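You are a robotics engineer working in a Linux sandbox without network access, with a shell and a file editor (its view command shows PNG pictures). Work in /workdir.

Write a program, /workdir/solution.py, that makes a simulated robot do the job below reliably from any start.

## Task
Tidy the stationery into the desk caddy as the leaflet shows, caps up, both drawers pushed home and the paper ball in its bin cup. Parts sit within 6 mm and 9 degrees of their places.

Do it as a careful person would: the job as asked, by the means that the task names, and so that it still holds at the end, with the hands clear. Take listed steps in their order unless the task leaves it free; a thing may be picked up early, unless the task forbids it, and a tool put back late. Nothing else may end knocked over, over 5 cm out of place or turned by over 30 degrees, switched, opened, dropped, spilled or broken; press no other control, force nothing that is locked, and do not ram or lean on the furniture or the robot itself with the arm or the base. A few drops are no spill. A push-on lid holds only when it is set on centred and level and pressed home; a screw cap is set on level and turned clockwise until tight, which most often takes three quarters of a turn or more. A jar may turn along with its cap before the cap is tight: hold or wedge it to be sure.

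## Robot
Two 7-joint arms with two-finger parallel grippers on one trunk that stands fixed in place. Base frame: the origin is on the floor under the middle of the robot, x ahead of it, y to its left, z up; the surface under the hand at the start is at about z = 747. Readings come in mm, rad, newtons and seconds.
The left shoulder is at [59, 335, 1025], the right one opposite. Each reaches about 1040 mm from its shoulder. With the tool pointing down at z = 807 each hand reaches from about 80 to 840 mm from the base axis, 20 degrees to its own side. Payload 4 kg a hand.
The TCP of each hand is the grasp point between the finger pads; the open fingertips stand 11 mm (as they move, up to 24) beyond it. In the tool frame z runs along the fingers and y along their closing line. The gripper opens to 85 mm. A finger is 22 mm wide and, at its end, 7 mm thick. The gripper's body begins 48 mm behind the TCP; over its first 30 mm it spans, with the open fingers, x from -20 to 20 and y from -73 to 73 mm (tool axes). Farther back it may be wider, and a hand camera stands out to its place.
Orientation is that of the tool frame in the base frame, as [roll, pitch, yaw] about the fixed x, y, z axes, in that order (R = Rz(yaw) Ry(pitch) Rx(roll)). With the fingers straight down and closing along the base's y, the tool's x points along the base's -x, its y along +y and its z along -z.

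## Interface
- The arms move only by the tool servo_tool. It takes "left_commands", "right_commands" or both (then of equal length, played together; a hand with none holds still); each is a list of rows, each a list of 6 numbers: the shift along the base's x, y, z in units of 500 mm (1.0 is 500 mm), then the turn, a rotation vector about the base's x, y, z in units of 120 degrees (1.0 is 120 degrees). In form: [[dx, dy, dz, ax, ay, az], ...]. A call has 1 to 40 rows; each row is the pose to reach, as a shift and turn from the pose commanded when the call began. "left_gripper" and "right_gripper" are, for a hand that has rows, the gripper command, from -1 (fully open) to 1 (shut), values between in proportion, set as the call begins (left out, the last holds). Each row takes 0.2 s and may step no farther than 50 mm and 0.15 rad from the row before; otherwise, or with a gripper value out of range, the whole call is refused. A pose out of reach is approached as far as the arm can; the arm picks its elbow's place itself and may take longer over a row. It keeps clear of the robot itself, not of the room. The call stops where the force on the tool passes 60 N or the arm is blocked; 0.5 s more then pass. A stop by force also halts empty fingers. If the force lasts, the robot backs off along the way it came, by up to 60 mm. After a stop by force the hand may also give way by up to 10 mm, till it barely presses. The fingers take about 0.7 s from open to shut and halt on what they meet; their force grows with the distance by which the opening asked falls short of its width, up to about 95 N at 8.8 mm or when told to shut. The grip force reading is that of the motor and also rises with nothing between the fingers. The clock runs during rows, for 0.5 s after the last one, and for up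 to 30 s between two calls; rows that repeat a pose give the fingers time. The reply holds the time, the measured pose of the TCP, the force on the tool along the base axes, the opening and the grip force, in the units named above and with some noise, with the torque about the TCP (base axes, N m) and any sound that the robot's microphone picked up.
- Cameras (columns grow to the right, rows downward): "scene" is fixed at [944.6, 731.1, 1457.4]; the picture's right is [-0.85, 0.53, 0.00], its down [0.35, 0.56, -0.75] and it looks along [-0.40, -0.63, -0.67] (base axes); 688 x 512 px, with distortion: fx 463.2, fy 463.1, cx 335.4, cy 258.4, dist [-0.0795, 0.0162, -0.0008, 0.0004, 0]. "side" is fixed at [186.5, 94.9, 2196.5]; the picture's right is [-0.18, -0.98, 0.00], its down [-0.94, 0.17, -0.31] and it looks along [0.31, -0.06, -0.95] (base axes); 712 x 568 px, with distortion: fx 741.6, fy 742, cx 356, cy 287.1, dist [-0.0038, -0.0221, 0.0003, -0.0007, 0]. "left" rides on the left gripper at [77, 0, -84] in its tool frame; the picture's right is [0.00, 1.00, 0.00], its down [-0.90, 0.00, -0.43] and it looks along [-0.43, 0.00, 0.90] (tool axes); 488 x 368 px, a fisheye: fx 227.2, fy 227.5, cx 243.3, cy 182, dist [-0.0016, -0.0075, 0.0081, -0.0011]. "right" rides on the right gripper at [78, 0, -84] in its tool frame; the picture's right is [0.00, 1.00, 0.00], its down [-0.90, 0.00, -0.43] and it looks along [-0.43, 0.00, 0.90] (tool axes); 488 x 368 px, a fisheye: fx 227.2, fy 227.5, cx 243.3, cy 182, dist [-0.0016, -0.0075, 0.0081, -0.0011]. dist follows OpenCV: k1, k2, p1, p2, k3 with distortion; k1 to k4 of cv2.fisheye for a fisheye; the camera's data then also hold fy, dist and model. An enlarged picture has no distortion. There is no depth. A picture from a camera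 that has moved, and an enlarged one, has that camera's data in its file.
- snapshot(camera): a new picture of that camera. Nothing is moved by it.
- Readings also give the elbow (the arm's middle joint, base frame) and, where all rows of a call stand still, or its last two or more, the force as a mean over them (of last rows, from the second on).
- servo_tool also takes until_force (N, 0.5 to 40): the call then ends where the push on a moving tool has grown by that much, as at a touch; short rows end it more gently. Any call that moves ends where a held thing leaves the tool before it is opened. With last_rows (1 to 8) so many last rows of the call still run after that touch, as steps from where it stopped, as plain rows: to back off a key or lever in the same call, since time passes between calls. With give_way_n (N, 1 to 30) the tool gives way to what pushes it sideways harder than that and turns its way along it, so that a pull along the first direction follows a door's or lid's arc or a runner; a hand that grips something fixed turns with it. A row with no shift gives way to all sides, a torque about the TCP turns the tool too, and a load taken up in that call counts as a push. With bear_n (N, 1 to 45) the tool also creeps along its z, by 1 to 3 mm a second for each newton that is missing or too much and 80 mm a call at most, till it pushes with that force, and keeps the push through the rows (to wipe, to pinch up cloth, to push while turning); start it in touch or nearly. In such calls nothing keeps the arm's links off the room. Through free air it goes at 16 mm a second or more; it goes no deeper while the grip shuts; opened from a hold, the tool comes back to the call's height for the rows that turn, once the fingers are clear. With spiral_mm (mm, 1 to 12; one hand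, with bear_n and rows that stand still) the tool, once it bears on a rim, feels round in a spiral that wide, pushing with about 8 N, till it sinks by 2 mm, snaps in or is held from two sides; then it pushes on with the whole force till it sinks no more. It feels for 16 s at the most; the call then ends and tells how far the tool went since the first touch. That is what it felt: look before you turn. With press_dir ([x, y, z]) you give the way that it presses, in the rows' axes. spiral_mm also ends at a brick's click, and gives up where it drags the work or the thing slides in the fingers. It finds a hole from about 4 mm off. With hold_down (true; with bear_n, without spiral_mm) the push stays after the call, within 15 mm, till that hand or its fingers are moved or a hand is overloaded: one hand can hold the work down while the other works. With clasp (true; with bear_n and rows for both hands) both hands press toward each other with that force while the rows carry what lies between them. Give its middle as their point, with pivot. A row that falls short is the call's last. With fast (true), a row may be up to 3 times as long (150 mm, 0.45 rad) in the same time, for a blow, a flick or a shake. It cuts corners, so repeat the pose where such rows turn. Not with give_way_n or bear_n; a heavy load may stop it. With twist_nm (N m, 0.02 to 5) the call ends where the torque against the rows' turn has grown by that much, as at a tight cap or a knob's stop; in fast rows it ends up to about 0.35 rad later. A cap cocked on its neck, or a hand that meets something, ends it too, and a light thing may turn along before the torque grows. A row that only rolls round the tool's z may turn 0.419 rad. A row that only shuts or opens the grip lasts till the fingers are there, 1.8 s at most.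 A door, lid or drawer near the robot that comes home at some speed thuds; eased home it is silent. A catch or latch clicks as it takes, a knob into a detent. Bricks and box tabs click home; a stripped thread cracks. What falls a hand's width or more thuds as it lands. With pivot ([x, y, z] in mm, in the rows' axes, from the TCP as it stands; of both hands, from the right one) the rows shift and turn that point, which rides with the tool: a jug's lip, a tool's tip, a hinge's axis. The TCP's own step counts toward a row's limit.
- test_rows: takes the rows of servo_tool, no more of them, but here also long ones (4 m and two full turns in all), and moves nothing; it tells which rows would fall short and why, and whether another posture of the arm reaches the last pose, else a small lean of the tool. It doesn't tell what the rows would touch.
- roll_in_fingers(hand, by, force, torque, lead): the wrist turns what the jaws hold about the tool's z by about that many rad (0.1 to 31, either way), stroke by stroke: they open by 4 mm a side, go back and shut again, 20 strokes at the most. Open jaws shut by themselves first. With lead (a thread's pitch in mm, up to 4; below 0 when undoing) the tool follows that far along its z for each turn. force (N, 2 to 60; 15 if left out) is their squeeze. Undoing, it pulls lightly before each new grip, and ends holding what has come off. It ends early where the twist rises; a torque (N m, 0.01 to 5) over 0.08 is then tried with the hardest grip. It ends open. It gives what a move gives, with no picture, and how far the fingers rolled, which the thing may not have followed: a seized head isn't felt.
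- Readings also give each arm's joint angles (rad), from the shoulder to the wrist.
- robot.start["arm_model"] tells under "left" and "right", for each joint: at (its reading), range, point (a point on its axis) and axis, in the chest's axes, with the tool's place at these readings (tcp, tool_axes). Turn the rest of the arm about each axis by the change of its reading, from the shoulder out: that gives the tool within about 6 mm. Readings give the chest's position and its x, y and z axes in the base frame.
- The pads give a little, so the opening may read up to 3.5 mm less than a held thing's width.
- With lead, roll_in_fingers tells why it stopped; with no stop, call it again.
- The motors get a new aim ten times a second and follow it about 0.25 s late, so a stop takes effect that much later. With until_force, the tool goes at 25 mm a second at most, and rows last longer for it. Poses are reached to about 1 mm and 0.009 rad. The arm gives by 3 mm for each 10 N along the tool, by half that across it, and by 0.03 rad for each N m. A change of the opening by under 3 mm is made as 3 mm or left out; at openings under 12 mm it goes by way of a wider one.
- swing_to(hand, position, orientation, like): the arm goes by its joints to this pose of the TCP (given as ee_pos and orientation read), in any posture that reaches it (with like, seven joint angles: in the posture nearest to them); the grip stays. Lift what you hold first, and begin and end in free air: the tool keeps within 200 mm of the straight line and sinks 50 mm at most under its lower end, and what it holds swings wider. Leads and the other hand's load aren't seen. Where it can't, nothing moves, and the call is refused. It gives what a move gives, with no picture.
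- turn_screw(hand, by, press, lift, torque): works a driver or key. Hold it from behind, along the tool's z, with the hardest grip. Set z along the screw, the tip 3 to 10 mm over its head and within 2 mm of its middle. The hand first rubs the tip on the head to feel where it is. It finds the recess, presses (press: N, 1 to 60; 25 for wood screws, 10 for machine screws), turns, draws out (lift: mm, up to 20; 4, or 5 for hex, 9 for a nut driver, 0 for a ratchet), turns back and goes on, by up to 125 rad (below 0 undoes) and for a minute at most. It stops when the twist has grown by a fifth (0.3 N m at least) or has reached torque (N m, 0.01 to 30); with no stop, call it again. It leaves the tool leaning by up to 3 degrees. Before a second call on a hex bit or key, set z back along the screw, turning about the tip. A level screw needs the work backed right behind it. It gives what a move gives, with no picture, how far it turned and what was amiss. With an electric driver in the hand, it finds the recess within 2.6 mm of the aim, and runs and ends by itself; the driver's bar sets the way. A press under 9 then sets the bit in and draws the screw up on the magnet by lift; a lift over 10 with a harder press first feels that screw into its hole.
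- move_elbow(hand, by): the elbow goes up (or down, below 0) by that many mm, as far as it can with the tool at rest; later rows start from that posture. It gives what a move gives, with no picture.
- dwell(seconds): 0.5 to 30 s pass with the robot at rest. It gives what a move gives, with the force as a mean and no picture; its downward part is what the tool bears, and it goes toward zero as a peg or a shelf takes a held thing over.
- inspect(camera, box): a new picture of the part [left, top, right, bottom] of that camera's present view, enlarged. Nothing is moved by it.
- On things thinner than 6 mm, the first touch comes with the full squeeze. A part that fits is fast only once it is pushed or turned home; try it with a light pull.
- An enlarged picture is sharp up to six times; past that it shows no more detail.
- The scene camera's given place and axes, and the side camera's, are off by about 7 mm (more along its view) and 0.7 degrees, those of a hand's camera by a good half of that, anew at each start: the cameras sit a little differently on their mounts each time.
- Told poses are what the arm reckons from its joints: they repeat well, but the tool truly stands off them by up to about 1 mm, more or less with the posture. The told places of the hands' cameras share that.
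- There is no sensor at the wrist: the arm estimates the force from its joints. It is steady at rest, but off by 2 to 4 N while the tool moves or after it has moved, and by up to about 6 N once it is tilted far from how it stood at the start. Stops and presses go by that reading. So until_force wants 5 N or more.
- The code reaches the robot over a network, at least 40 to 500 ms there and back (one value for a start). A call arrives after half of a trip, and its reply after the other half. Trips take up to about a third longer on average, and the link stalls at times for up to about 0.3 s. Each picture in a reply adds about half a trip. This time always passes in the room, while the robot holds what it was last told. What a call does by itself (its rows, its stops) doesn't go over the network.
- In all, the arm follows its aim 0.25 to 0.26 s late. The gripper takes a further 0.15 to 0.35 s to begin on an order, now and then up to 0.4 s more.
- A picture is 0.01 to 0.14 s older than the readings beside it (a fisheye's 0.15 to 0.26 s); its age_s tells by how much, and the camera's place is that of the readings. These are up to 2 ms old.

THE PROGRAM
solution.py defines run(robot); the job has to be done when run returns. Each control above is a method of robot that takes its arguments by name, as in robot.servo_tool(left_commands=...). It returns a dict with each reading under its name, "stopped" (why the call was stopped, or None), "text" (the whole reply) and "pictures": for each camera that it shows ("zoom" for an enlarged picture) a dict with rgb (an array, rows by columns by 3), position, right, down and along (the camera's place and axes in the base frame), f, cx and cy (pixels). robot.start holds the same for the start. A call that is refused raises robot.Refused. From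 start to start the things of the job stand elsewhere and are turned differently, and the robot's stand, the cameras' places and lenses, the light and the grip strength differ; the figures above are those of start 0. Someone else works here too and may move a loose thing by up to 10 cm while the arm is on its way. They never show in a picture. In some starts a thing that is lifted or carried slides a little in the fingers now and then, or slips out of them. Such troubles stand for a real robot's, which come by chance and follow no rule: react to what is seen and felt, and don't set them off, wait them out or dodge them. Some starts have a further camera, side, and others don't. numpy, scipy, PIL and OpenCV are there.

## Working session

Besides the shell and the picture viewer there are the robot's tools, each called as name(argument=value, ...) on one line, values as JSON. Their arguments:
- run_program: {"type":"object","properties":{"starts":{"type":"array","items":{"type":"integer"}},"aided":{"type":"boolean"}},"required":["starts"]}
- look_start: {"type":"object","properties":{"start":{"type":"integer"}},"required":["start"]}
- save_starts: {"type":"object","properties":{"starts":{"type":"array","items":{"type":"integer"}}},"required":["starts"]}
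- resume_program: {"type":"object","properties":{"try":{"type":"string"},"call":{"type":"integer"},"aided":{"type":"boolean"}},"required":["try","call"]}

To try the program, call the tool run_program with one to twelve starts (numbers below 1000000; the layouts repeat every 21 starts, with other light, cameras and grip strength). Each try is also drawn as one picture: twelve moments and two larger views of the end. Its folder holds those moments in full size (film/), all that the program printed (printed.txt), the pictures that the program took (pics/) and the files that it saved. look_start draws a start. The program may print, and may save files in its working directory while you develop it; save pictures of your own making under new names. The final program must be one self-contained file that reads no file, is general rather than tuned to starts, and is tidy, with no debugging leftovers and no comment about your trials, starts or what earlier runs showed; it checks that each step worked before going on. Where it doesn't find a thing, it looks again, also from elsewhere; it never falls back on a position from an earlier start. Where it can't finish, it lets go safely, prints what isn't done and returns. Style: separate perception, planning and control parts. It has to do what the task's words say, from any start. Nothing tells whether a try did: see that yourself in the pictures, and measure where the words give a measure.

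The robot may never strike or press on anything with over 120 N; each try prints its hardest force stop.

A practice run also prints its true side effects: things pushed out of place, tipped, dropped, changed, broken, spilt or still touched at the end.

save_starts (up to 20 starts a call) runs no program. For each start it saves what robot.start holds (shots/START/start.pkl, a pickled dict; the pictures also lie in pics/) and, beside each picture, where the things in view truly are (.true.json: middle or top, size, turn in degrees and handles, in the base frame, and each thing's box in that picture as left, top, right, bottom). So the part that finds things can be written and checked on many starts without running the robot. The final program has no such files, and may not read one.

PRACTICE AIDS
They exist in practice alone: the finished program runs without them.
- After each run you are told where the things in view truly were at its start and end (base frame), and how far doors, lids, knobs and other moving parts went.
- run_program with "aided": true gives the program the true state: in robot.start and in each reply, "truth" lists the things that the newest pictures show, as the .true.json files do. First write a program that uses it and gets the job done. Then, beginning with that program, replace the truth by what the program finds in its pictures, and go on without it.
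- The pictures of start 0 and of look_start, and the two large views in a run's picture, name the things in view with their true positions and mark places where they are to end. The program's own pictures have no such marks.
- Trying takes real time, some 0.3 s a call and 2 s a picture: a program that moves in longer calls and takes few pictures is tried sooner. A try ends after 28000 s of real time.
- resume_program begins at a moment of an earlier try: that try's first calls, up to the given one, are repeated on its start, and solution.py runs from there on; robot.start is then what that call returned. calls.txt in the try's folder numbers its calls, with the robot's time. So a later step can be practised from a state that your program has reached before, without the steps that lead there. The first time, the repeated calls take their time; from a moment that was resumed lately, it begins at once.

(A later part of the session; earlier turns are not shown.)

```bash
cd /workdir; awk '$1>=1040 && $1<=1340' runs/045_start135/log.txt | cut -c1-200 | grep -v ' snap\| servo' | head -120
```

```text
1040   1998    swing l [ 459.8  560.2 1079.8] qerr 0.06 perr 0.3 0.2 
1041   1999    swing r [ 652.2 -102.6  979.8] qerr 0.01 perr 0.8 18.4 
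1042   2002    line  r 10 [  0.01   0.09 -49.79] [ 652.2 -102.4  930.8] F [2.9, 0.7, 3.3] w 16.5 17.6  
1046   2007    swing l [ 592.6  447.8 1024.6] qerr 0.02 perr 0.2 0.1 
1047   2010    swing l [671.8 246.9 996.4] qerr 0.01 perr 0.5 0.0 
1048   2013    swing l [ 640.8   -3.1 1005.1] qerr 0.01 perr 0.8 0.0 
1051   2014 held orange marker 0.61 [ 0.38  0.68  0.07  0.5  -0.14  0.04] 0.81 | err [-0.28 -0.16  0.1 ] dyaw -33 tilt 180
1052   2018    line  r 3 [ -0.37   0.24 -10.96] [ 652.1 -102.4  919.6] F [2.8, -1.4, 3.9] w 16.5 17.8  
1057   2019 held orange marker 0.61 [ 0.02 -0.33  0.23 -0.29  0.05  0.03] 0.82 | err [-0.3  -0.16  0.14] dyaw -33 tilt 180
1057   2019 miss  3.3 [ 0.13  0.21 49.87  0.12  0.01  0.08] 
1058   2024    line  r 7 [ -0.06  -0.1  -10.25] [ 652.2 -102.4  911.5] F [2.2, -2.2, 7.3] w 16.5 17.9  
1063   2026 held orange marker 0.61 [-0.23  0.1  -0.56  0.05  0.15  0.  ] 0.8 | err [-0.2  -0.03 -0.49] dyaw -33 tilt 180
1063   2026 miss  -5.3 [ 0.14  0.5  41.31  0.27  0.08  0.13] 
1063   2026 entered  -5.3 
1064   2030    line  r 10 [ -0.34   0.06 -37.23] [ 652.  -101.4  911.2] F [2.7, -1.0, 3.0] w 16.5 18.5  stopped in row 4 (right hand): the force on the tool changed by as much as was asked; the comman
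1065   2033    line  r 40 [ -0.14  -0.95 -41.43] [ 651.6 -100.9  911.2] F [4.2, 0.0, 2.9] w 16.5 18.2  stopped in row 8 (right hand): the force on the tool changed by as much as was asked; the command
1070   2034 held orange marker 0.6 [-0.45 -1.97  0.38 -0.53  0.26 -0.  ] 0.81 | err [-0.69 -0.18 -0.48] dyaw -33 tilt 179
1070   2034 miss  -5.2 [-0.46 -0.59 41.37 -0.55  0.14 -0.16] 
1071   2039    line  r 4 [-0.03 -0.65 19.34] [ 651.3 -103.1  930.4] F [3.5, -0.4, 1.0] w 16.5 18.3  
1071   2039 plan orange marker 0.9 r92/w17@[ 652. -101.  870.]out0 rt 1715
1072   2041    line  r 4 [-0.19 -1.09 49.9 ] [ 651.2 -104.1  980.2] F [2.9, -0.9, 1.3] w 16.5 17.5  
1073   2044    swing l [672.  246.6 998.5] qerr 0.02 perr 0.7 0.0 
1074   2046    swing l [ 593.6  446.7 1026.7] qerr 0.03 perr 0.6 0.1 
1075   2049    swing l [ 460.2  559.8 1080.3] qerr 0.06 perr 0.5 0.1 
1076   2051    swing r [ 651.8 -101.2  980.1] qerr 0.01 perr 0.2 18.1 
1077   2053    line  r 10 [ -0.02  -0.02 -49.95] [ 651.2 -101.3  930.4] F [3.1, -0.6, 3.3] w 16.5 18.0  
1081   2059    swing l [ 593.5  446.9 1024.8] qerr 0.03 perr 0.4 0.0 
1082   2062    swing l [671.3 246.7 995.6] qerr 0.01 perr 0.6 0.0 
1083   2065    swing l [ 640.    -3.  1005.1] qerr 0.01 perr 0.6 0.1 
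1086   2066 held orange marker 0.6 [ 0.63  2.13  0.34  0.33 -0.62  0.03] 0.81 | err [-1.    1.43  0.15] dyaw -33 tilt 179
1087   2069    line  r 3 [  0.87  -1.3  -11.34] [ 652.7 -102.5  919. ] F [2.3, -0.4, 3.4] w 16.5 18.1  
1092   2071 held orange marker 0.61 [ 0.06 -1.04 -0.36 -0.27  0.28  0.03] 0.81 | err [-0.73  0.6  -0.63] dyaw -33 tilt 180
1092   2071 miss  2.8 [ 0.33 -0.37 49.39 -0.1   0.25  0.15] 
1093   2076    line  r 7 [-0.75  0.31 -9.81] [ 651.9 -102.6  911.3] F [1.9, -1.2, 7.7] w 16.5 17.8  
1098   2077 held orange marker 0.61 [-0.12  0.39 -0.26  0.11  0.06 -0.  ] 0.8 | err [-0.54  0.74 -0.59] dyaw -33 tilt 180
1098   2077 miss  -5.2 [-0.63 -0.13 41.46  0.01  0.26  0.15] 
1098   2077 entered  -5.2 
1099   2082    line  r 10 [  0.06   0.17 -37.48] [ 652.2 -101.7  910.9] F [2.8, -0.2, 3.8] w 16.5 17.8  stopped in row 3 (right hand): the force on the tool changed by as much as was asked; the comman
1100   2084    line  r 40 [ -0.24  -0.74 -41.58] [ 651.7 -102.   910.9] F [3.5, 1.2, 2.5] w 16.5 17.8  stopped in row 7 (right hand): the force on the tool changed by as much as was asked; the command
1105   2086 held orange marker 0.61 [-0.74 -1.79  0.18 -0.91  0.4  -0.  ] 0.8 | err [-0.66  0.06 -0.61] dyaw -33 tilt 179
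1105   2086 miss  -5.2 [-0.73 -0.29 41.43 -0.35  0.2   0.25] 
1106   2090    line  r 4 [ 0.07  0.35 19.29] [ 652.  -102.1  930.2] F [3.0, -0.5, 1.5] w 16.5 17.9  
1106   2090 plan orange marker 0.9 r92/w17@[ 652. -102.  869.]out0 rt 1776
1107   2092    line  r 4 [ 0.16 -0.31 50.01] [ 651.8 -102.5  980.3] F [3.7, -1.2, 0.7] w 16.5 18.0  
1108   2095    swing l [670.5 245.1 998.7] qerr 0.01 perr 0.4 0.1 
1109   2098    swing l [ 593.5  445.8 1026.6] qerr 0.03 perr 0.6 0.0 
1110   2101    swing l [ 460.2  560.9 1080.2] qerr 0.05 perr 1.0 0.2 
1111   2102    swing r [ 651.8 -102.   980.4] qerr 0.02 perr 0.5 18.2 
1112   2105    line  r 11 [  0.02  -0.07 -50.13] [ 651.7 -102.3  929.9] F [3.6, -0.4, 4.3] w 16.5 17.9  
1116   2111    swing l [ 593.8  447.4 1024. ] qerr 0.0 perr 0.7 0.0 
1117   2114    swing l [671.6 246.7 996.4] qerr 0.01 perr 0.3 0.0 
1118   2117    swing l [ 640.4   -2.4 1003.8] qerr 0.02 perr 0.6 0.0 
1121   2118 held orange marker 0.6 [ 0.2   0.17  0.23  0.18 -0.55  0.03] 0.81 | err [-0.91  0.76 -0.34] dyaw -32 tilt 179
1122   2122    line  r 3 [  0.66  -0.02 -11.12] [ 652.1 -102.2  918.4] F [4.0, 0.1, 3.1] w 16.5 18.3  
1127   2124 held orange marker 0.61 [ 0.65 -0.56  0.05 -0.21 -0.07 -0.01] 0.81 | err [-0.97  0.56 -0.79] dyaw -32 tilt 179
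1127   2124 miss  2.6 [ 0.95 -0.6  49.26 -0.28 -0.44 -0.09] 
1128   2129    line  r 7 [-0.38  0.18 -9.98] [ 651.7 -102.4  911. ] F [2.2, -1.1, 5.9] w 16.5 18.3  
1129   2131    line  r 2 [ 0.28  0.33 -2.29] [ 652.2 -102.5  911. ] F [1.6, -1.4, 8.0] w 16.5 18.2  
1130   2132    line  r 2 [-0.22  0.43 -2.29] [ 653.  -101.6  910.9] F [1.4, -2.2, 11.9] w 16.5 18.0  
1135   2133 held orange marker 0.6 [-0.94 -0.39 -0.22 -0.23  0.64  0.01] 0.8 | err [-0.62  0.47 -0.4 ] dyaw -32 tilt 180
1135   2133 miss  -5.0 [-0.22  0.67 41.61  0.01  0.58 -0.  ] 
1135   2133 entered  -5.0 
1136   2139    line  r 10 [ -0.93  -0.65 -37.66] [ 652.6 -100.6  910.2] F [3.5, -0.2, 2.3] w 16.5 18.3  stopped in row 4 (right hand): the force on the tool changed by as much as was asked; the comman
1137   2141    line  r 40 [ -0.52  -1.66 -41.46] [ 652.4 -100.6  910.3] F [2.4, -0.3, 2.9] w 16.5 18.6  stopped in row 7 (right hand): the force on the tool changed by as much as was asked; the comman
1142   2143 held orange marker 0.6 [-0.78 -2.46  0.27 -1.36  0.44  0.  ] 0.8 | err [-0.25  0.68 -0.69] dyaw -32 tilt 179
1142   2143 miss  -5.3 [-0.6  -0.49 41.32 -1.23  0.64  0.26] 
1143   2148    line  r 4 [ 0.06  0.65 19.51] [651.8 -99.9 930.2] F [3.5, -0.9, 1.8] w 16.5 17.7  
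1143   2148 plan orange marker 0.9 r94/w17@[ 652. -103.  869.]out0 rt 1841
1144   2149    line  r 4 [-0.47  0.03 50.27] [ 651.8 -100.3  980.3] F [3.6, -0.6, 0.4] w 16.5 17.5  
1145   2152    swing l [672.4 246.8 998.1] qerr 0.02 perr 0.5 0.0 
1146   2155    swing l [ 593.4  447.4 1026.3] qerr 0.05 perr 0.5 0.0 
1147   2158    swing l [ 460.2  560.1 1080.4] qerr 0.07 perr 0.5 0.0 
1148   2159    swing r [ 651.2 -102.3  979.6] qerr 0.02 perr 0.5 17.7 
1149   2162    line  r 11 [  0.11  -0.02 -50.12] [ 651.5 -103.   929. ] F [3.0, -0.4, 2.4] w 16.5 17.9  
1153   2168    swing l [ 592.8  447.8 1024.5] qerr 0.01 perr 0.3 0.1 
1154   2171    swing l [671.7 246.  995.8] qerr 0.01 perr 0.9 0.0 
1155   2174    swing l [ 640.7   -2.8 1004.1] qerr 0.01 perr 0.5 0.1 
1158   2176 held orange marker 0.59 [ 0.67  1.1   0.51  0.5  -0.75  0.03] 0.8 | err [-0.84  0.91 -0.05] dyaw -32 tilt 179
1159   2180    line  r 3 [  0.65   0.03 -11.37] [ 652.6 -102.6  917.9] F [2.9, -0.5, 2.6] w 16.5 18.2  
1164   2182 held orange marker 0.61 [ 0.23 -0.75 -0.23 -0.13 -0.01 -0.01] 0.8 | err [-0.77  0.1  -0.63] dyaw -32 tilt 180
1164   2182 miss  2.8 [ 0.95 -0.91 49.46 -0.27 -0.3  -0.06] 
1165   2187    line  r 7 [-0.11  0.42 -9.82] [ 652.  -101.8  910.1] F [2.4, -1.7, 7.1] w 16.5 18.2  
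1166   2188    line  r 2 [ 0.21 -0.33 -2.1 ] [ 652.7 -102.7  910. ] F [3.4, -1.1, 9.0] w 16.5 18.5  
1171   2190 held orange marker 0.6 [ 0.07 -0.33 -0.22 -0.16  0.07 -0.  ] 0.79 | err [-0.67  0.25 -0.63] dyaw -32 tilt 180
1171   2190 miss  -5.1 [ 0.77 -0.41 41.52  0.05 -0.07 -0.06] 
1171   2190 entered  -5.1 
1172   2194    line  r 10 [ -0.62   0.51 -37.5 ] [ 652.9 -102.   909.6] F [2.8, 0.2, 3.2] w 16.5 18.0  stopped in row 3 (right hand): the force on the tool changed by as much as was asked; the command
1173   2197    line  r 40 [ -0.81  -0.2  -41.6 ] [ 652.4 -102.1  909.8] F [4.6, -0.3, 2.0] w 16.5 18.2  stopped in row 7 (right hand): the force on the tool changed by as much as was asked; the comman
1178   2198 held orange marker 0.61 [-1.   -1.19  0.25 -0.41  0.87  0.01] 0.79 | err [-1.03  0.39 -0.5 ] dyaw -32 tilt 179
1178   2198 miss  -5.1 [-0.72 -0.29 41.55 -0.05  0.86 -0.02] 
1179   2203    line  r 4 [ 0.48  0.05 19.47] [ 652.5 -103.   929.5] F [2.9, -0.9, 0.4] w 16.5 18.2  
1179   2203 plan orange marker 1.0 r94/w17@[ 651. -102.  868.]out0 rt 1911
1180   2205    line  r 4 [-0.26 -0.67 50.16] [ 652.5 -102.9  979.2] F [3.6, -0.9, 0.9] w 16.5 18.1  
1181   2208    swing l [671.  246.  998.2] qerr 0.02 perr 0.9 0.0 
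1182   2210    swing l [ 593.   445.9 1026. ] qerr 0.04 perr 0.5 0.0 
1183   2213    swing l [ 459.7  560.1 1079.9] qerr 0.05 perr 0.3 0.1 
1184   2215    swing r [ 650.8 -101.7  979.3] qerr 0.01 perr 0.8 18.0 
1185   2218    line  r 11 [  0.17  -0.01 -50.16] [ 651.  -101.2  928. ] F [3.3, -1.0, 2.6] w 16.5 18.2  
1189   2223    swing l [ 593.9  446.8 1023.7] qerr 0.02 perr 1.0 0.1 
1190   2226    swing l [671.2 245.7 995.8] qerr 0.01 perr 0.5 0.0 
1191   2229    swing l [ 640.6   -3.2 1004.2] qerr 0.01 perr 0.5 0.1 
1194   2231 held orange marker 0.59 [ 0.64  1.22  0.37  0.34 -0.9   0.03] 0.8 | err [-1.01  1.18  0.17] dyaw -32 tilt 179
1195   2235    line  r 3 [  1.26  -0.38 -11.11] [ 652.8 -102.2  917.1] F [3.5, -1.1, 2.1] w 16.5 17.7  
1200   2237 held orange marker 0.61 [ 0.12 -0.42 -0.01 -0.24 -0.02 -0.01] 0.8 | err [-0.95  0.65  0.03] dyaw -33 tilt 180
1200   2237 miss  2.6 [ 0.   -0.63 49.22 -0.36  0.11 -0.34] 
1201   2242    line  r 7 [ 0.02 -0.18 -9.96] [ 652.9 -102.6  909.9] F [2.2, -1.1, 6.1] w 16.5 17.9  
1202   2243    line  r 2 [-0.28  0.39 -2.52] [ 652.4 -101.6  909.6] F [1.9, -2.5, 10.5] w 16.5 17.8  
1203   2245    line  r 2 [ 0.22 -0.61 -2.22] [ 652.8 -102.   909.6] F [1.6, -2.0, 12.8] w 16.5 18.1  
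1208   2246 held orange marker 0.6 [ 0.07 -0.64 -0.35 -0.29  0.23  0.  ] 0.79 | err [-0.49  0.05 -0.63] dyaw -32 tilt 180
1208   2246 miss  -5.0 [ 0.64  0.03 41.64 -0.06  0.08 -0.07] 
1208   2246 entered  -5.0 
1209   2251    line  r 10 [ -0.79  -0.15 -37.66] [ 652.6 -101.1  909.1] F [3.6, 0.5, 2.8] w 16.5 18.4  stopped in row 3 (right hand): the force on the tool changed by as much as was asked; the command
1210   2253    line  r 40 [ -0.58  -1.06 -41.66] [ 652.8 -102.3  909.4] F [5.0, -0.6, 2.9] w 16.5 17.6  stopped in row 7 (right hand): the force on the tool changed by as much as was asked; the comman
1215   2255 held orange marker 0.61 [-1.19 -0.84  0.18 -0.18  0.39  0.02] 0.79 | err [-0.27  0.37 -0.57] dyaw -32 tilt 180
1215   2255 miss  -5.0 [-0.65 -0.38 41.6   0.05  0.45  0.15] 
1216   2259    line  r 4 [-0.43 -0.15 19.21] [ 651.7 -103.2  928.4] F [3.2, -1.9, 0.7] w 16.5 18.7  
1216   2259 plan orange marker 1.0 r95/w17@[ 653. -102.  868.]out0 rt 1982
1217   2261    line  r 4 [-0.47 -0.52 49.85] [ 651.3 -103.5  978.2] F [4.0, -1.2, 0.7] w 16.5 17.9  
1218   2264    swing l [672.  245.9 998.9] qerr 0.01 perr 0.6 0.1 
1219   2267    swing l [ 594.   447.  1026.5] qerr 0.03 perr 0.7 0.2 
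```

```bash
cd /workdir; awk '$1>=340 && $1<=590' runs/045_start134/log.txt | cut -c1-220 | grep -v ' swing\| glance' | head -120; ls runs/045_start134 runs/045_start134/film | head -60
```

```text
 346    698 examine punch False [(0.7), (0.25), (0.24), (0.2), (0.18), (0.12)] 0 | err [-0.15 -1.31  0.36] dyaw -1 tilt 0
 346    698 belied  punch 0.7 0.49 
 346    698 plan punch 1.5 l15/w58@[743. 368. 769.] > l75/w58@[537.  53. 825.]out0 rt 613
 347    702    line  l 1 [0. 0. 0.] [642.3 267.  851.1] F [0.7, 0.0, 0.7] w 68.0 0.1 67.5 
 351    710 SETBACK punch the punch isn't where it was | err [-0.15 -1.31  0.36] dyaw 179 tilt 0
 351    710 PRINT Setback: the punch isn't where it was
 356    720 examine punch True [(0.29)] 0 | err [7.96 0.05 0.33] dyaw -180 tilt 0
 360    727 examine punch True [(0.38)] 0 | err [ 8.67  0.15 -0.06] dyaw 179 tilt 0
 364    736 examine punch True [(0.37)] 0 | err [ 7.93 -0.26 -0.03] dyaw 179 tilt 0
 365    738    line  l 1 [-0.09 -0.25 10.14] [682.3 299.5 905.7] F [-0.2, 3.3, 0.4] w 68.0 0.1  
 376    757 search  punch [((0.86), ([744., 348., 764.]), 0), ((0.5), ([743., 366., 764.]), 0), ((0.49), ([745., 329., 764.]), 0)] 
 386    784 examine punch False [(0.75), (0.45), (0.44), (0.36), (0.3), (0.29)] 0 | err [ 0.38 -0.14  0.91] dyaw -0 tilt 0
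 392    784 plan punch 1.6 l15/w58@[745. 326. 770.] > l75/w58@[537.  53. 825.]out0 rt 670
 393    792    line  l 1 [0. 0. 0.] [695.8 418.2 896.8] F [3.7, -0.9, -0.2] w 68.0 0.0 67.5 
 399    806    line  l 14 [ -0.76  13.97 -53.16] [745.5 326.5 769.2] F [0.2, -0.5, 1.8] w 68.0 0.0  
 400    808    line  l 1 [0. 0. 0.] [745.7 326.1 770.2] F [0.3, -0.5, 2.5] w 57.5 18.5 54.5 
 401    809 squeeze  punch -0.0 3 18.2 
 402    811    line  l 5 [ 0.2  -0.17 45.82] [745.  325.7 815.4] F [1.3, -0.7, -3.5] w 57.5 18.4  
 404    813 held punch 0.69 [ 0.25  0.59 -0.44 -0.09  0.17  0.08] False | err [0.19 0.84 0.44] dyaw -0 tilt 0
 404    813 plan punch 0.6 l75/w58@[537.  55. 826.]out0 rt 684
 408    821    line  l 1 [0. 0. 0.] [777.8 330.4 839.9] F [0.8, 1.6, -0.6] w 68.0 0.1 67.5 
 408    821 SETBACK punch the punch slipped out of the fingers | err [ 8.71 -9.79 19.1 ] dyaw 5 tilt 0
 408    821 PRINT Setback: the punch slipped out of the fingers
 409    823    line  l 4 [-0.8 -0.5 59.9] [777.3 329.6 900. ] F [0.4, -0.2, -0.8] w 68.0 0.1  
 419    837 search  punch [((0.77), ([787., 347., 764.]), 0), ((0.41), ([772., 345., 764.]), 0), ((0.34), ([796., 348., 765.]), 0)] 
 429    864 examine punch False [(0.75), (0.45), (0.39), (0.35), (0.3), (0.28)] 0 | err [0.39 0.1  0.57] dyaw 0 tilt 0
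 434    875 examine punch True [(0.74)] 0 | err [-0.18  0.59  0.74] dyaw 0 tilt 0
 434    875 belied  punch 0.71 0.46 
 447    893 examine caddy True [(0.79)] 0 | err [0.6  0.78 0.6 ] dyaw 0 tilt 0 s 1.0345/1.032 foot 745.0
 447    893 HAUL caddy [20. 20.  0.  0.  0.  0.] | err [0.6  0.78 0.6 ] dyaw 0 tilt 0 s 1.0345/1.032 foot 745.0
 447    893 blocker paste stick | err [-1.07 -0.81  0.09] dyaw 24 tilt 0
 451    900 examine paste stick False [(0.81)] 0 | err [0.02 0.59 0.32] dyaw 31 tilt 0
 451    900 belied  paste stick 0.81 0.54 
 451    900 plan paste stick 1.1 l30/w26@[ 668. -109.  802.] > l30/w26@[549. 431. 802.] rt 745
 452    904    line  l 1 [0. 0. 0.] [630.6 130.1 915.9] F [3.3, 0.0, -1.0] w 36.0 0.1 35.6 
 458    920    line  l 7 [ -0.1   -0.01 -30.17] [645.1 -93.1 848.8] F [2.1, 2.0, 1.9] w 36.0 0.0  
 461    926    line  l 14 [ 21.69 -16.71 -47.47] [ 667.2 -109.7  801.2] F [0.9, 0.2, 1.9] w 36.0 0.1  
 462    928    line  l 1 [0. 0. 0.] [ 667.1 -109.7  801.8] F [0.9, 0.2, 2.0] w 25.5 20.9 23.6 
 463    929 squeeze  paste stick -0.1 2 20.9 
 464    931    line  l 5 [ 0.16  0.08 45.25] [ 666.9 -109.7  848. ] F [0.7, 1.6, 1.0] w 25.5 20.8  
 466    932 held paste stick 0.72 [ 0.17 -0.03 -1.47 -0.08  0.19  0.  ] False | err [-0.64  0.11  0.01] dyaw 31 tilt 0
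 466    932 plan paste stick 0.6 l30/w26@[549. 431. 804.] rt 766
 476    956 held paste stick 0.79 [ 0.25  0.04  1.31  0.19 -0.21  0.  ] False | err [0.21 1.06 1.08] dyaw 30 tilt 0
 477    960    line  l 11 [ -0.1    0.08 -42.32] [548.9 430.5 806. ] F [3.8, 2.2, 2.6] w 25.5 21.3  
 478    962    line  l 5 [ 0.02  0.18 -4.4 ] [548.7 431.5 802. ] F [3.5, 0.6, 3.0] w 25.5 20.6  
 479    963    line  l 1 [0. 0. 0.] [548.6 431.4 802. ] F [3.4, 0.6, 3.2] w 35.5 0.2 35.6 
 480    966    line  l 7 [-19.79  19.66  47.71] [528.8 451.3 849.5] F [2.7, 0.2, -0.4] w 35.5 0.0  
 481    967    line  l 2 [-0.21  0.29 19.94] [528.8 450.6 869.6] F [1.8, 1.4, 0.9] w 35.5 0.1  
 482    968    line  l 1 [0. 0. 0.] [528.8 450.9 869.2] F [1.7, 1.3, 0.8] w 22.5 0.0 22.0 
 483    970    line  l 1 [ 0.   -0.19  9.67] [529.1 451.5 879.4] F [2.7, 1.0, 1.2] w 22.5 0.0  
 490    987    line  l 14 [ 13.54  -3.71 -53.34] [724.6  37.6 842.7] F [0.3, 0.2, 1.3] w 22.5 0.0  
 491    989    line  l 1 [0. 0. 0.] [725.   37.6 843.3] F [3.7, 0.4, 0.7] w 5.5 84.1 0.0 
 492    990    line  l 1 [3.72 3.68 1.33] [726.5  38.7 843.3] F [-0.8, -1.5, 0.6] w 5.5 83.7  
 493    991    line  l 1 [2.05 2.2  0.94] [729.5  42.4 844. ] F [-1.4, -2.0, -0.5] w 5.5 83.8  
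 494    992    line  l 1 [3.05 2.88 0.07] [734.   45.8 844.6] F [-0.4, -1.5, -0.8] w 5.5 84.2  
 495    994    line  l 1 [-2.12 -1.57 -0.36] [733.1  45.9 845.8] F [3.9, 2.7, -1.2] w 5.5 84.0  
 496    995    line  l 1 [-1.22 -1.67 -1.56] [733.4  44.8 846.4] F [5.7, 2.7, 0.4] w 5.5 84.5  
 497    996    line  l 1 [ 1.82  2.76 -2.16] [733.8  46.2 843.9] F [4.5, 2.8, 1.8] w 5.5 83.6  
 498    997    line  l 1 [3.76 3.74 0.1 ] [734.8  46.5 843.7] F [-2.6, 2.9, 4.2] w 5.5 83.9  
 499    998    line  l 1 [3.75 4.4  0.54] [736.5  48.  843.4] F [-2.6, -0.5, 2.7] w 6.0 83.6  
 500    999    line  l 1 [2.05 2.9  0.84] [739.1  50.7 844.2] F [-0.2, -2.2, 0.2] w 5.5 84.1  
 501   1000    line  l 1 [3.17 3.39 0.01] [742.1  53.6 844.2] F [-3.8, -0.9, 2.5] w 6.0 83.9  
 502   1002    line  l 1 [3.27 3.52 0.01] [745.9  58.  844.1] F [-2.4, -2.9, 1.1] w 5.5 83.7  
 503   1004    line  l 1 [0. 0. 0.] [746.  58. 844.] F [0.5, 0.1, -1.7] w 22.0 0.1 22.0 
 504   1006    line  l 7 [-12.86   3.29  53.05] [735.1  66.  895.5] F [1.5, 0.8, 1.0] w 22.0 0.0  
 505   1008    line  l 1 [-2.54 -5.01  1.75] [733.   61.8 897.9] F [1.4, 0.9, 0.7] w 22.0 0.1  
 512   1020 examine caddy True [(0.79)] 0 | err [ 0.3  -0.56  0.3 ] dyaw -0 tilt 0 s 1.0345/1.032 foot 745.0
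 512   1020 HAULED caddy [ 0.11  2.48 -0.24  0.14  0.12 -2.29] | err [ 0.3  -0.56  0.3 ] dyaw -0 tilt 0 s 1.0345/1.032 foot 745.0
 519   1034 examine punch True [(0.76)] 0 | err [-0.4   0.71  0.72] dyaw 0 tilt 0
 519   1034 belied  punch 0.74 0.4 
 519   1034 plan punch inf  rt 847
 519   1034 SETBACK punch no way to move the punch | err [-0.4   0.71  0.72] dyaw 0 tilt 0
 519   1034 PRINT Setback: no way to move the punch
 521   1034 examine punch True [(0.77)] 0 | err [-0.41  0.71  0.73] dyaw 0 tilt 0
 521   1034 belied  punch 0.74 0.45 
 532   1056 examine caddy True [(0.83)] 0 | err [ 1.18  0.5  -0.03] dyaw -0 tilt 0 s 1.0345/1.032 foot 745.0
 532   1056 HAUL caddy [ 0. 20.  0.  0.  0.  0.] | err [ 1.18  0.5  -0.03] dyaw -0 tilt 0 s 1.0345/1.032 foot 745.0
 533   1058    line  l 1 [0. 0. 0.] [651.8 151.2 915.9] F [4.7, 0.2, 0.2] w 22.0 0.0 22.0 
 542   1083    line  l 14 [ 13.49   2.92 -52.82] [746.6 136.5 842.7] F [-2.1, -0.4, -0.3] w 22.0 0.2  
 543   1085    line  l 1 [0. 0. 0.] [745.4 136.7 842.9] F [-2.6, 0.2, 1.2] w 6.0 83.9 0.0 
 544   1086    line  l 1 [0.43 4.05 0.81] [745.4 138.6 843. ] F [-2.3, -1.4, 0.3] w 6.0 83.5  
 545   1087    line  l 1 [1.7  1.66 0.72] [747.4 140.3 843.2] F [-2.5, -1.2, 0.5] w 5.5 83.3  
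 546   1088    line  l 1 [-0.09  3.32  0.15] [748.6 145.8 843.3] F [-0.6, 0.0, -2.4] w 6.0 83.7  
 547   1090    line  l 1 [-1.5  -2.21  0.42] [746.9 143.4 843.2] F [0.4, 0.4, -2.6] w 6.0 83.8  
 548   1091    line  l 1 [0.06 3.39 0.15] [747.2 146.6 843.8] F [0.5, -0.1, -4.6] w 6.0 83.5  
 549   1092    line  l 1 [-0.03  3.43 -0.03] [747.7 150.5 843.9] F [0.6, -0.4, -4.2] w 6.0 83.8  
 550   1093    line  l 1 [-0.18  3.26 -0.06] [747.9 152.8 843.2] F [2.3, 0.0, -4.4] w 6.0 84.3  
 551   1094    line  l 1 [-0.24  3.57  0.15] [747.  156.7 844.3] F [1.4, -0.7, -4.8] w 6.0 83.6  
 552   1097    line  l 1 [0. 0. 0.] [747.  156.4 844.8] F [0.4, 1.8, 0.6] w 22.0 0.6 22.0 
 553   1099    line  l 7 [-14.26  -4.38  53.9 ] [732.5 151.9 899.1] F [1.4, 2.0, -0.6] w 22.0 0.2  
 554   1100    line  l 1 [ 0.09  0.17 -0.39] [733.4 152.7 899.1] F [2.1, 0.5, -0.5] w 22.0 0.0  
 561   1112 examine caddy True [(0.81)] 0 | err [ 0.39 -0.07  0.46] dyaw -0 tilt 0 s 1.0345/1.032 foot 745.0
 561   1112 HAULED caddy [ 7.04 -5.48  0.53 -0.09  0.03  3.82] | err [ 0.39 -0.07  0.46] dyaw -0 tilt 0 s 1.0345/1.032 foot 745.0
 568   1126 examine punch True [(0.74)] 0 | err [-0.08  0.09  0.59] dyaw 0 tilt 0
 568   1126 belied  punch 0.71 0.43 
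 568   1126 plan punch inf  rt 917
 568   1126 SETBACK punch no way to move the punch | err [-0.08  0.09  0.59] dyaw 0 tilt 0
 568   1126 PRINT Setback: no way to move the punch
 573   1138 examine punch True [(0.76)] 0 | err [ 0.24 -0.01  0.62] dyaw 0 tilt 0
 573   1138 belied  punch 0.74 0.51 
 583   1160 examine caddy True [(0.79)] 0 | err [ 0.46 -0.41  0.31] dyaw -0 tilt 0 s 1.0345/1.032 foot 745.0
 583   1160 HAUL caddy [0. 0. 0. 0. 0. 0.] | err [ 0.46 -0.41  0.31] dyaw -0 tilt 0 s 1.0345/1.032 foot 745.0
 583   1160 SETBACK punch the caddy stands well, but a part can't be got into it | err [ 0.24 -0.01  0.62] dyaw 0 tilt 0
 583   1160 PRINT Setback: the caddy stands well, but a part can't be got into it
 583   1160 CHECKPOINT memo block rt 939 cpu 110
 589   1172 examine memo block False [(0.93)] 0 | err [-0.29  1.34  0.07] dyaw -180 tilt 0
 590   1172 plan memo block 0.6 l15/w36@[ 463. -137.  830.] > l15/w36@[634. 107. 836.]out0 rt 947
runs/045_start134:
calls.txt
film
film.png
log.txt
pics
printed.txt
solution.py
state0107.pkl
state0278.pkl
state0336.pkl
state0583.pkl
state0642.pkl
state0842.pkl
state0907.pkl
state1077.pkl
v0078_cal.jpg
v0087_examine.jpg
v0097_examine.jpg
v0107_examine.jpg
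v0115_examine.jpg
v0124_glance.jpg
v0133_held.jpg
v0142_held.jpg
v0153_glance.jpg
v0162_held.jpg
v0174_held.jpg
v0180_held.jpg
v0186_held.jpg
v0198_examine.jpg
v0200_examine.jpg
v0201_glance.jpg
v0202_glance.jpg
v0203_glance.jpg
v0204_glance.jpg
v0205_glance.jpg
v0206_glance.jpg
v0207_glance.jpg
v0214_glance.jpg
v0223_held.jpg
v0231_held.jpg
v0240_glance.jpg
v0246_held.jpg
v0260_held.jpg
v0266_held.jpg
v0272_held.jpg
v0278_examine.jpg
v0288_examine.jpg
v0289_glance.jpg
v0290_glance.jpg
v0291_glance.jpg
v0292_glance.jpg
v0293_glance.jpg
v0298_glance.jpg
v0304_held.jpg
v0317_held.jpg
v0323_held.jpg
v0329_held.jpg
v0336_examine.jpg
v0346_examine.jpg
```

```bash
cd /workdir; cat src/44_plan.py src/42_grips.py
```

```text
@dataclass
class Stop:
    """A pose at which a part is taken up or let go, with the offsets by which it leaves there."""
    pose: np.ndarray
    cost: float = 0.0
    out: float = None     # in the caddy: how far short of its seat
    lane: np.ndarray = None


@dataclass
class Reach:
    """One hand at one stop."""
    stop: Stop
    side: str
    tool: np.ndarray
    width: float


@dataclass
class Hold:
    """A part in a hand, with its pose in the tool's frame."""
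    side: str
    part: Thing
    inside: np.ndarray
    width: float


class Planner:
    """Finds how to get a part to a goal, by way of the desk where one grip can't do it."""

    REGRIP = 2.5

    def __init__(self, arms, desk):
        self.arms, self.desk = arms, desk
        self._grips = {}

    def grips(self, part):
        if part not in self._grips:
            self._grips[part] = all_grips(part)
        return self._grips[part]

    def seats(self, part):
        """The stops in the caddy. A drawer may be let go part way in, the ball above the cup's floor."""
        return [Stop(self.desk.seat(part, out), 0.01 * out, out) for out in part.kind.outs]

    def spots(self, part, shunned, count=12):
        """Free places on the desk that both hands reach well, spread apart and away from the shunned solids."""
        desk = self.desk
        hull = cv2.convexHull(desk.ground.astype(np.float32))
        points = grid(np.arange(360, 760, 20), np.arange(-540, 541, 20), [desk.level + 15])
        points = points[[cv2.pointPolygonTest(hull, tuple(point[:2]), True) > -30 for point in points]]
        room, apart = (solids.clearance(as_balls(points, part.radius), most)
                       for solids, most in ((desk.obstacles(part), 90), (shunned, 120)))
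        costs = 0.008 * (90 - room) + 0.02 * (120 - apart) + 0.001 * np.linalg.norm(points[:, :2] - (500, 0), axis=1)
        chosen = []
        for i in np.argsort(costs):
            spread = all(np.linalg.norm(points[i] - points[j]) > 75 for j in chosen)
            if min(room[i], apart[i]) > 4 and len(chosen) < count and spread:
                chosen.append(i)
        return points[chosen] - 15 * EZ, costs[chosen]

    def rests(self, part, shunned=Solids()):
        """The stops at which a part may be set down on the desk."""
        kind, stops = part.kind, []
        spots, costs = self.spots(part, shunned)
        level = kind.slides and part.pose[2, 2] > 0.9
        for rank, up in enumerate(kind.ups[:1 if level else kind.steady]):
            count = 12 // min(kind.turns, 12) if abs(up[2]) else 12
            for pose in part.resting(up, np.arange(count) * np.pi / 6):
                stops += [Stop(shifted(pose, spot), cost + 0.3 * (rank > 0)) for spot, cost in zip(spots, costs)]
        return stops

    def lane(self, part, stop, ignored=()):
        """The offsets along which a part leaves a stop for free air; None if something stands in that way."""
        desk, corners = self.desk, [np.zeros(3)]
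        if stop.out is not None:
            corners.append(desk.way(part) * (part.kind.depth * part.scale - stop.out + 14))
        around, skin = desk.obstacles(part, *ignored), part.skin(stop.pose)
        for rise in range(0 if corners[-1][2] else 45, 150, 15):
            top = corners[-1] + rise * EZ
            if around.clearance(skin + np.r_[top, 0]).min() > 10:
                break
        lane = np.array(corners + [top])
        if stop.out is not None:
            swept = skin + as_balls(along(lane, 12))[:, None]
            seated = [other for other in desk.parts if other.seated]
            if desk.solids(part, desk.caddy, *seated, *ignored).clearance(swept).min() < 5:
                return None
        return lane

    def rate(self, arm, tools, widths, lane, solids, opening=2 * GAP, floors=0.8):
        """Postures at the lane's end and their costs, for a hand that works at each of the tool poses."""
        joints = np.zeros((len(tools), 2 * len(arm.SWIVELS), 7))
        costs = np.full(joints.shape[:2], np.inf)
        back = -tools[:, None, :3, 2] * np.linspace(0, BACK_OFF, 4)[:, None] * (opening > 0)
        offsets = np.broadcast_to(along(lane, 18), (len(tools),) + along(lane, 18).shape)
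        room, alive = np.full(len(tools), 8.0), np.arange(len(tools))
        for extra, shifts in ((opening, back[:, :1]), (opening, back[:, 1:]), (0, offsets)):
            balls = (carried(tools[alive], hand_balls(widths[alive] + extra))[:, None]
                     + as_balls(shifts[alive])[:, :, None])
            floor = np.min(balls[..., 2] - balls[..., 3], (1, 2), initial=np.inf) - self.desk.level
            room[alive] = np.minimum(room[alive], solids.clearance(balls, 8).min((1, 2), initial=8))
            alive = alive[(room[alive] > 0.8) & (floor > np.broadcast_to(floors, len(tools))[alive])]
        if len(alive):
            poses = [shifted(tools[alive], shift) for shift in (back[alive, -1], *lane)]
            found, strains = (np.array(column) for column in zip(*map(arm.postures, poses)))
            strain = strains.max(0) + 0.3 * np.ptp(found, axis=0).max(-1) ** 2
            strain[np.ptp(found, axis=0).max(-1) > 1.1] = np.inf
            strain[solids.clearance(arm.link_balls(found[1])[1], 15).min(-1) < 12] = np.inf
            joints[alive], costs[alive] = found[-1], strain + 1.5 * (1 - room[alive, None] / 8) ** 2
        return joints, costs

    def guess(self, part, grips, stops):
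        """A lower bound on the cost of each twin of each grip of each hand at each stop."""
        held = part.kind.twins[:, None] @ grips.tools
        low = carried(held, hand_balls(grips.widths)[:, LOWEST] + grips.floors[:, None, None] * (0, 0, 0, 1))
        bounds = np.full((len(stops), len(self.arms)) + held.shape[:2], np.inf, np.float32)
        for bound, stop in zip(bounds, stops):
            down = held[..., :3, 2] @ -stop.pose[2, :3]
            fit_ = down > -0.1
            fit_[fit_] = np.min(low[fit_] @ np.r_[stop.pose[2, :3], -1], -1) + stop.pose[2, 3] > self.desk.level
            tools = stop.pose @ held[fit_]
            for row, arm in zip(bound, self.arms.values()):
                span = np.linalg.norm(arm.wrist(tools) - arm.shoulder, axis=-1)
                row[fit_] = np.where(span < arm.reach, 0.8 * (1 - down[fit_]) + (span / arm.reach) ** 12, np.inf)
            yield bound

    def push(self, drawer, stroke, ignored=()):
        """The cost, the side and the pose of the tool with shut fingers that best push a drawer home over a stroke."""
        desk = self.desk
        tools, way = desk.seat(drawer) @ pushes(drawer), desk.way(drawer)
        heights = tools[:, 2, 3] + fingertip(0) * tools[:, 2, 2] - desk.level
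        lane = np.array([np.zeros(3), stroke * way, stroke * way + 50 * EZ])
        costs = [self.rate(arm, tools, np.zeros(len(tools)), lane, desk.obstacles(drawer, *ignored), 0)[1].min(-1)
                 + 1.5 * np.abs(0.3 + tools[:, :3, 2] @ way) + 0.03 * heights for arm in self.arms.values()]
        hand, best = np.unravel_index(np.argmin(costs), np.shape(costs))
        return np.min(costs), list(self.arms)[hand], tools[best]

    def effort(self, part, ignored=()):
        """What it would cost to get a part into its seat if the ignored parts weren't there."""
        reaches, cost = self.plan(part, self.seats(part), ignored=ignored)
        if reaches and part.kind.slides:
            cost += self.push(part, reaches[-1].stop.out + 12, ignored)[0]
        return cost

    def blockers(self, part):
        """The fewest loose parts that have to go before a part can get to its seat; None if that doesn't help."""
        if np.isfinite(self.effort(part)):
            return []
        mouth = self.desk.seat(part, 100)[:3, 3]
        going = sorted((other for other in self.desk.loose() if other is not part),
                       key=lambda other: -min(np.linalg.norm(other.middle - site) for site in (mouth, part.middle)))
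        cost = self.effort(part, going)
        if not np.isfinite(cost):
            return None
        for other in list(going):
            fewer = [each for each in going if each is not other]
            if self.effort(part, fewer) <= cost + self.REGRIP + 1:
                going = fewer
        return going[::-1]

    def awkwardness(self, poses):
        """By how many mm the work at the caddy would be too far off, or too near the leaflet, at each of the poses."""
        desk = self.desk
        points = apply(poses, np.r_[grid((-75, 75), (-45, 45), [50]), grid((-30, 30), [FRONT - 90], [20])])
        shoulders = np.array([arm.shoulder for arm in self.arms.values()])
        spans = np.linalg.norm(points[:, :, None, :2] - shoulders[:, :2], axis=-1)
        room = (desk.leaflet + desk.unseen).clearance(as_balls(points), 130)
        return np.max([spans.min(-1) - 800, spans.max(-1) - 960, 125 - room], (0, 2))

    def haul(self, part):
        """The poses through which to drag the caddy to a handy place clear of a part, by a short and free way."""
        desk, caddy = self.desk, self.desk.caddy
        cup = apply(caddy.pose, [np.r_[CUP, 0] * caddy.scale])[0]
        moves = grid(np.arange(-240, 81, 20), np.arange(-200, 201, 20), [0], np.radians(np.arange(-90, 91, 10)))
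        moves = moves[:, None] * np.linspace(0, 1, 7)[:, None]
        paths = frame(turn(EZ, moves[..., 3]), cup + moves[..., :3]) @ shifted(caddy.pose, -cup)
        costs = np.linalg.norm(apply(paths[:, -1], [caddy.shape.centre])[:, 0] - caddy.middle, axis=1) / 50
        costs += 2 * np.abs(moves[:, -1, 3]) + self.awkwardness(paths[:, -1]).clip(0) / 8
        if part.bottom < desk.level + 3:
            costs += (60 - self.berth(part, paths[:, -1])) / 12
        best = np.argsort(costs)[:120]
        swept = [self.swept(path)[0] for path in paths[best]]
        costs = costs[best] + [1.5 * len(parts) + 3 * (part in parts) for parts in swept]
        return paths[best[costs.argmin()]]

    def berth(self, part, poses):
        """How far the caddy would stay from a part at each of the poses, up to 60 mm."""
        caddy = self.desk.caddy
        return caddy.solids().clearance(part.skin(caddy.pose @ inverse(poses) @ part.pose), 60).min(-1)

    def swept(self, path):
        """The loose parts that lie in the room that the caddy needs along a path, and that room."""
        desk, footprint = self.desk, self.desk.footprint(path[-1])

        def in_the_way(part):
            berths = self.berth(part, path)
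            return berths.min() < min(berths[0] - 0.5, 8) or footprint.clearance(part.skin(part.pose)).min() < 8

        solids = sum((desk.caddy.shape.solids.placed(pose, desk.caddy.scale) for pose in path[1:]), footprint)
        return list(filter(in_the_way, desk.loose())), solids

    def handle(self, path):
        """The side, and the tool's pose in the caddy's frame, that best drag the caddy along a path."""
        desk, grips = self.desk, cup_grips(self.desk.caddy)
        riding, widths = [part for part in desk.parts if part.seated], np.full(len(grips), CUP_WALL)
        lane, costs = np.array([np.zeros(3), 10 * EZ]), []
        for arm in self.arms.values():
            rated = [self.rate(arm, path[0] @ grips, widths, lane, desk.obstacles(desk.caddy))]
            rated += [self.rate(arm, pose @ grips, widths, lane, desk.obstacles(desk.caddy, *riding))
                      for pose in path[3::3]]
            joints, strains = (np.array(column) for column in zip(*rated))
            costs.append(np.min(strains.max(0) + 0.3 * np.ptp(joints, axis=0).max(-1) ** 2, -1) + grips[:, 2, 2])
        if not np.isfinite(np.min(costs)):
            raise Setback("no hand can drag the caddy")
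        hand, best = np.unravel_index(np.argmin(costs), np.shape(costs))
        return list(self.arms)[hand], grips[best]

    def plan(self, part, goals, hold=None, ignored=()):
        """The reaches, in turn taking up and letting go, that bring the part to one of the goals, and their cost."""
        if not goals:
            return None, np.inf
        grips, solids = self.grips(part), self.desk.obstacles(part, *ignored)
        if hold:
            grips = grips + Grips(inverse(hold.inside)[None], [hold.width], [0.0], [-2.0])
        search = Regrips(self, part, grips, solids, ignored)
        start = None if hold else search.add([Stop(part.pose)])[0]
        first = np.full((len(self.arms), len(grips.costs)), np.inf if hold else 0.0)
        if hold:
            first[list(self.arms).index(hold.side), -1] = 0
        ends = search.add(goals)
        reaches, cost = search.best(start, first.ravel(), [], ends)
        if cost > self.REGRIP + 3:
            between = search.add(self.rests(part))
            reaches, cost = search.best(start, first.ravel(), between, ends)
        return reaches, cost


def along(corners, step):
    """Points at most a step apart on the lines through the corners."""
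    pieces = [np.linspace(a, b, int(np.linalg.norm(b - a) / step) + 2)[1:] for a, b in zip(corners, corners[1:])]
    return np.concatenate([corners[:1], *pieces])


class Regrips:
    """A cheapest-way search over stops and holds (a hand with a grip) that checks only what it comes to use."""

    def __init__(self, planner, part, grips, solids, ignored):
        self.planner, self.part, self.grips, self.solids, self.ignored = planner, part, grips, solids, ignored
        self.stops = []
        self.costs = np.zeros((0, len(planner.arms) * len(grips.costs)), np.float32)
        self.twins = np.zeros(self.costs.shape, np.int8)     # the best twin, or -1 while unchecked
        self.hold_costs = np.tile(grips.costs, len(planner.arms)).astype(np.float32)
        self.bounds = []

    def add(self, stops):
        costs = [bound.min(1).ravel() for bound in self.planner.guess(self.part, self.grips, stops)]
        self.costs = np.r_[self.costs, np.reshape(costs, (-1, self.costs.shape[1]))]
        self.twins = np.r_[self.twins, np.full((len(stops), self.costs.shape[1]), -1, np.int8)]
        self.stops += stops
        return list(range(len(self.stops) - len(stops), len(self.stops)))

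    def check(self, index, holds):
        """Replaces the guessed costs of some holds at a stop by the true ones."""
        stop, count = self.stops[index], len(self.grips.costs)
        if stop.lane is None:
            stop.lane = self.planner.lane(self.part, stop, self.ignored)
        if stop.lane is None:
            self.costs[index], self.twins[index] = np.inf, 0
            return
        bounds = next(self.planner.guess(self.part, self.grips, [stop]))
        for hand, arm in enumerate(self.planner.arms.values()):
            grips = holds[holds // count == hand] % count
            costs = bounds[hand][:, grips]
            twin, column = np.nonzero(np.isfinite(costs))
            tools = stop.pose @ self.part.kind.twins[twin] @ self.grips.tools[grips[column]]
            costs[twin, column] += self.planner.rate(arm, tools, self.grips.widths[grips[column]], stop.lane,
                                                     self.solids, floors=self.grips.floors[grips[column]])[1].min(-1)
            self.costs[index, hand * count + grips] = costs.min(0)
            self.twins[index, hand * count + grips] = costs.argmin(0)

    def cheapest(self, start, first, between, ends):
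        """The cheapest chain as things are known: its links (stop, hold, cost of each hold there) and its cost."""
        fixed = np.array([stop.cost for stop in self.stops], np.float32)[:, None]
        so_far = [(first if start is None else self.costs[start]) + self.hold_costs]
        arrivals, middle = [], self.costs[between]
        for _ in range(3 if between else 0):
            arrivals.append((so_far[-1] + middle).min(1, keepdims=True) + fixed[between] + self.planner.REGRIP)
            so_far.append((arrivals[-1] + middle).min(0) + self.hold_costs)
        totals = np.array(so_far)[:, None] + (self.costs[ends] + fixed[ends])
        layer, end, hold = np.unravel_index(totals.argmin(), totals.shape)
        links = [(ends[end], hold, totals[layer, end])]
        for layer in range(layer, 0, -1):
            row = np.argmin(arrivals[layer - 1][:, 0] + middle[:, hold])
            links.append((between[row], hold, links[-1][2] - so_far[layer] + middle[row] + self.hold_costs))
            hold = np.argmin(so_far[layer - 1] + middle[row])
            links.append((between[row], hold, so_far[layer - 1] + middle[row]))
        if start is not None:
            links.append((start, hold, links[-1][2]))
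        return links[::-1], totals.min()

    def best(self, start, first, between, ends):
        for _ in range(400):
            with np.errstate(invalid="ignore"):
                links, cost = self.cheapest(start, first, between, ends)
            unchecked = [link for link in links if self.twins[link[:2]] < 0]
            if not np.isfinite(cost):
                break
            if not unchecked:
                return [self.reach(index, hold) for index, hold, _ in links], float(cost)
            outer = [link for link in unchecked if link[0] not in between]
            for index, hold, merits in outer or unchecked:
                open_ = np.flatnonzero((self.twins[index] < 0) & np.isfinite(merits))
                batch = (300 if outer else 60) // int(np.sqrt(self.part.kind.turns))
                self.check(index, np.union1d(open_[np.argsort(merits[open_])[:batch]], [hold]))
        return None, np.inf

    def reach(self, index, hold):
        hand, grip = divmod(hold, len(self.grips.costs))
        stop = self.stops[index]
        tool = stop.pose @ self.part.kind.twins[self.twins[index, hold]] @ self.grips.tools[grip]
        return Reach(stop, list(self.planner.arms)[hand], tool, self.grips.widths[grip])
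GAP = 5.0          # between a pad and the part while the fingers come and go
BACK_OFF = 55.0    # of the open hand along its fingers, before and after a grip
CUP_WALL = 12.0    # the room between the pads that the cup's curved wall needs


@dataclass
class Grips:
    """Ways to hold a part: the tool's poses in the part's frame, the widths held and what each costs."""
    tools: np.ndarray
    widths: np.ndarray
    costs: np.ndarray
    floors: np.ndarray    # how far the fingers have to stay above the desk

    def __add__(self, other):
        return Grips(*(np.r_[own, more] for own, more in zip(vars(self).values(), vars(other).values())))


def pinch_grips(part, axis, low, high):
    """Tool pose, width and cost of each sound grip that closes along an axis on the part between two corners."""
    solids, centre = part.shape.bulk.placed(np.eye(4), part.scale), part.shape.centre * part.scale
    corners = np.array(solids.bounds())
    low = np.maximum(corners[0], np.multiply(low, part.scale))
    high = np.minimum(corners[1], np.multiply(high, part.scale))
    points = grid(*([0] if along else np.linspace(a + 0.4, b - 0.4, int((b - a) / 1.6) + 2)
                    for a, b, along in zip(low, high, axis)))
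    first, last = low @ axis, high @ axis
    enter, leave = np.clip(solids.spans(points + first * axis, points + last * axis), 0, 1) * (last - first) + first
    near, far = np.where(enter < leave, enter, np.inf).min(0), np.where(enter < leave, leave, -np.inf).max(0)
    points, near, far = points[near < far], near[near < far], far[near < far]
    for forward in turn(axis, np.radians(np.arange(0, 360, 15))) @ np.roll(axis, 1):
        side = np.cross(axis, forward)
        u, v = points @ side, points @ forward
        moving = np.abs(forward) > 0.1
        limit = np.where(forward > 0, corners[1], -corners[0])[moving] - 2.0 - 11 * np.abs(side[moving])
        count = int(max(np.ptp(u) - 14, 0) / 9) // 2 * 2 + 1
        for across in (u.min() + u.max()) / 2 + np.linspace(-1, 1, count) * (count > 1) * (np.ptp(u) / 2 - 6):
            strip = np.abs(u - across) < 11
            deepest = np.min((limit - across * (side * np.sign(forward))[moving]) / np.abs(forward[moving]))
            for tip in np.unique(np.minimum(v[strip].min() + np.array([11, 16, 24, 36]), deepest)):
                under = strip & (v < tip) & (v > tip - 37)
                if under.sum() < 8:
                    continue
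                left, right = near[under].min(), far[under].max()
                touch = points[under & (near < left + 0.4) & (far > right - 0.4)]
                if len(touch) < 10 or not 8 < right - left < 78:
                    continue
                bearing = touch.mean(0)
                spread = np.sqrt(np.sum(np.var(touch, 0)))
                lever = np.linalg.norm(np.cross(centre - bearing, axis))
                margin = min(tip - bearing @ forward, 13 - abs(bearing @ side - across))
                cost = (1.5 + 0.05 * lever) / spread + 0.25 * max(6 - margin, 0) + 0.8 * (right - left > 66)
                position = across * side + (tip - fingertip(right - left)) * forward + (left + right) / 2 * axis
                yield frame(np.c_[side, axis, forward], position), right - left, cost


def all_grips(part):
    """The grips on a part with which nothing but the pads touches it, with the camera on either side."""
    found = [grip for axis, box in part.kind.pinches for grip in pinch_grips(part, axis, *box) if grip[2] < 1.8]
    tools, widths, costs = (np.array(column) for column in zip(*found))
    tools, widths, costs = np.r_[tools, tools @ frame(turn(EZ, np.pi))], np.tile(widths, 2), np.tile(costs, 2)
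    solids = part.shape.bulk.placed(np.eye(4), part.scale)
    free = np.all([solids.clearance(carried(tools, hand_balls(widths + extra)), 2) > 0.9
                   for extra in (3, 2 * GAP)], (0, 2))
    return Grips(tools[free], widths[free], costs[free], np.full(free.sum(), 0.8))


def pushes(drawer):
    """Tool poses, in a drawer's frame, at which the shut fingers just touch the end of its knob."""
    solids = drawer.shape.solids.placed(np.eye(4), drawer.scale)
    choices = grid(np.arange(0, 360, 30), (0, 15, 22, 30, 45, 60), np.arange(0, 360, 30), (16, 27))
    choices = choices[(choices[:, 1] > 0) | (choices[:, 0] == 0)]
    axes = Rotation.from_euler("ZYZ", choices[:, :3], degrees=True).as_matrix() @ turn(EX, np.pi)
    pads = (choices[:, 3:] * EZ - 90 * EY) * drawer.scale
    tools = frame(axes, pads - (fingertip(0) - 6) * axes[:, :, 2])[axes[:, 1, 2] > -0.4]
    balls = hand_balls(0.0)
    for _ in range(8):
        clearances = solids.clearance(carried(tools, balls))
        tools = shifted(tools, clearances.min(-1)[:, None] * EY)
    touching = np.take_along_axis(carried(tools, balls), clearances.argmin(-1)[:, None, None], 1)[:, 0]
    on_knob = (np.abs(touching[:, 0]) < 4.5) & (touching[:, 1] < -51.5 * drawer.scale)
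    return tools[(clearances.min(-1) < 0.2) & on_knob]


def cup_grips(caddy):
    """Tool poses, in the caddy's frame, that pinch the wall of its cup."""
    spin, lean, roll = np.radians(grid(np.arange(0, 360, 30), (-30, -15, 0, 15, 30), (0, 180))).T
    axes = turn(EZ, spin) @ turn(EY, lean) @ turn(EX, np.pi) @ turn(EZ, roll)
    return frame(axes, (np.r_[CUP, 94] + 40.3 * turn(EZ, spin)[:, :, 1]) * caddy.scale)
```

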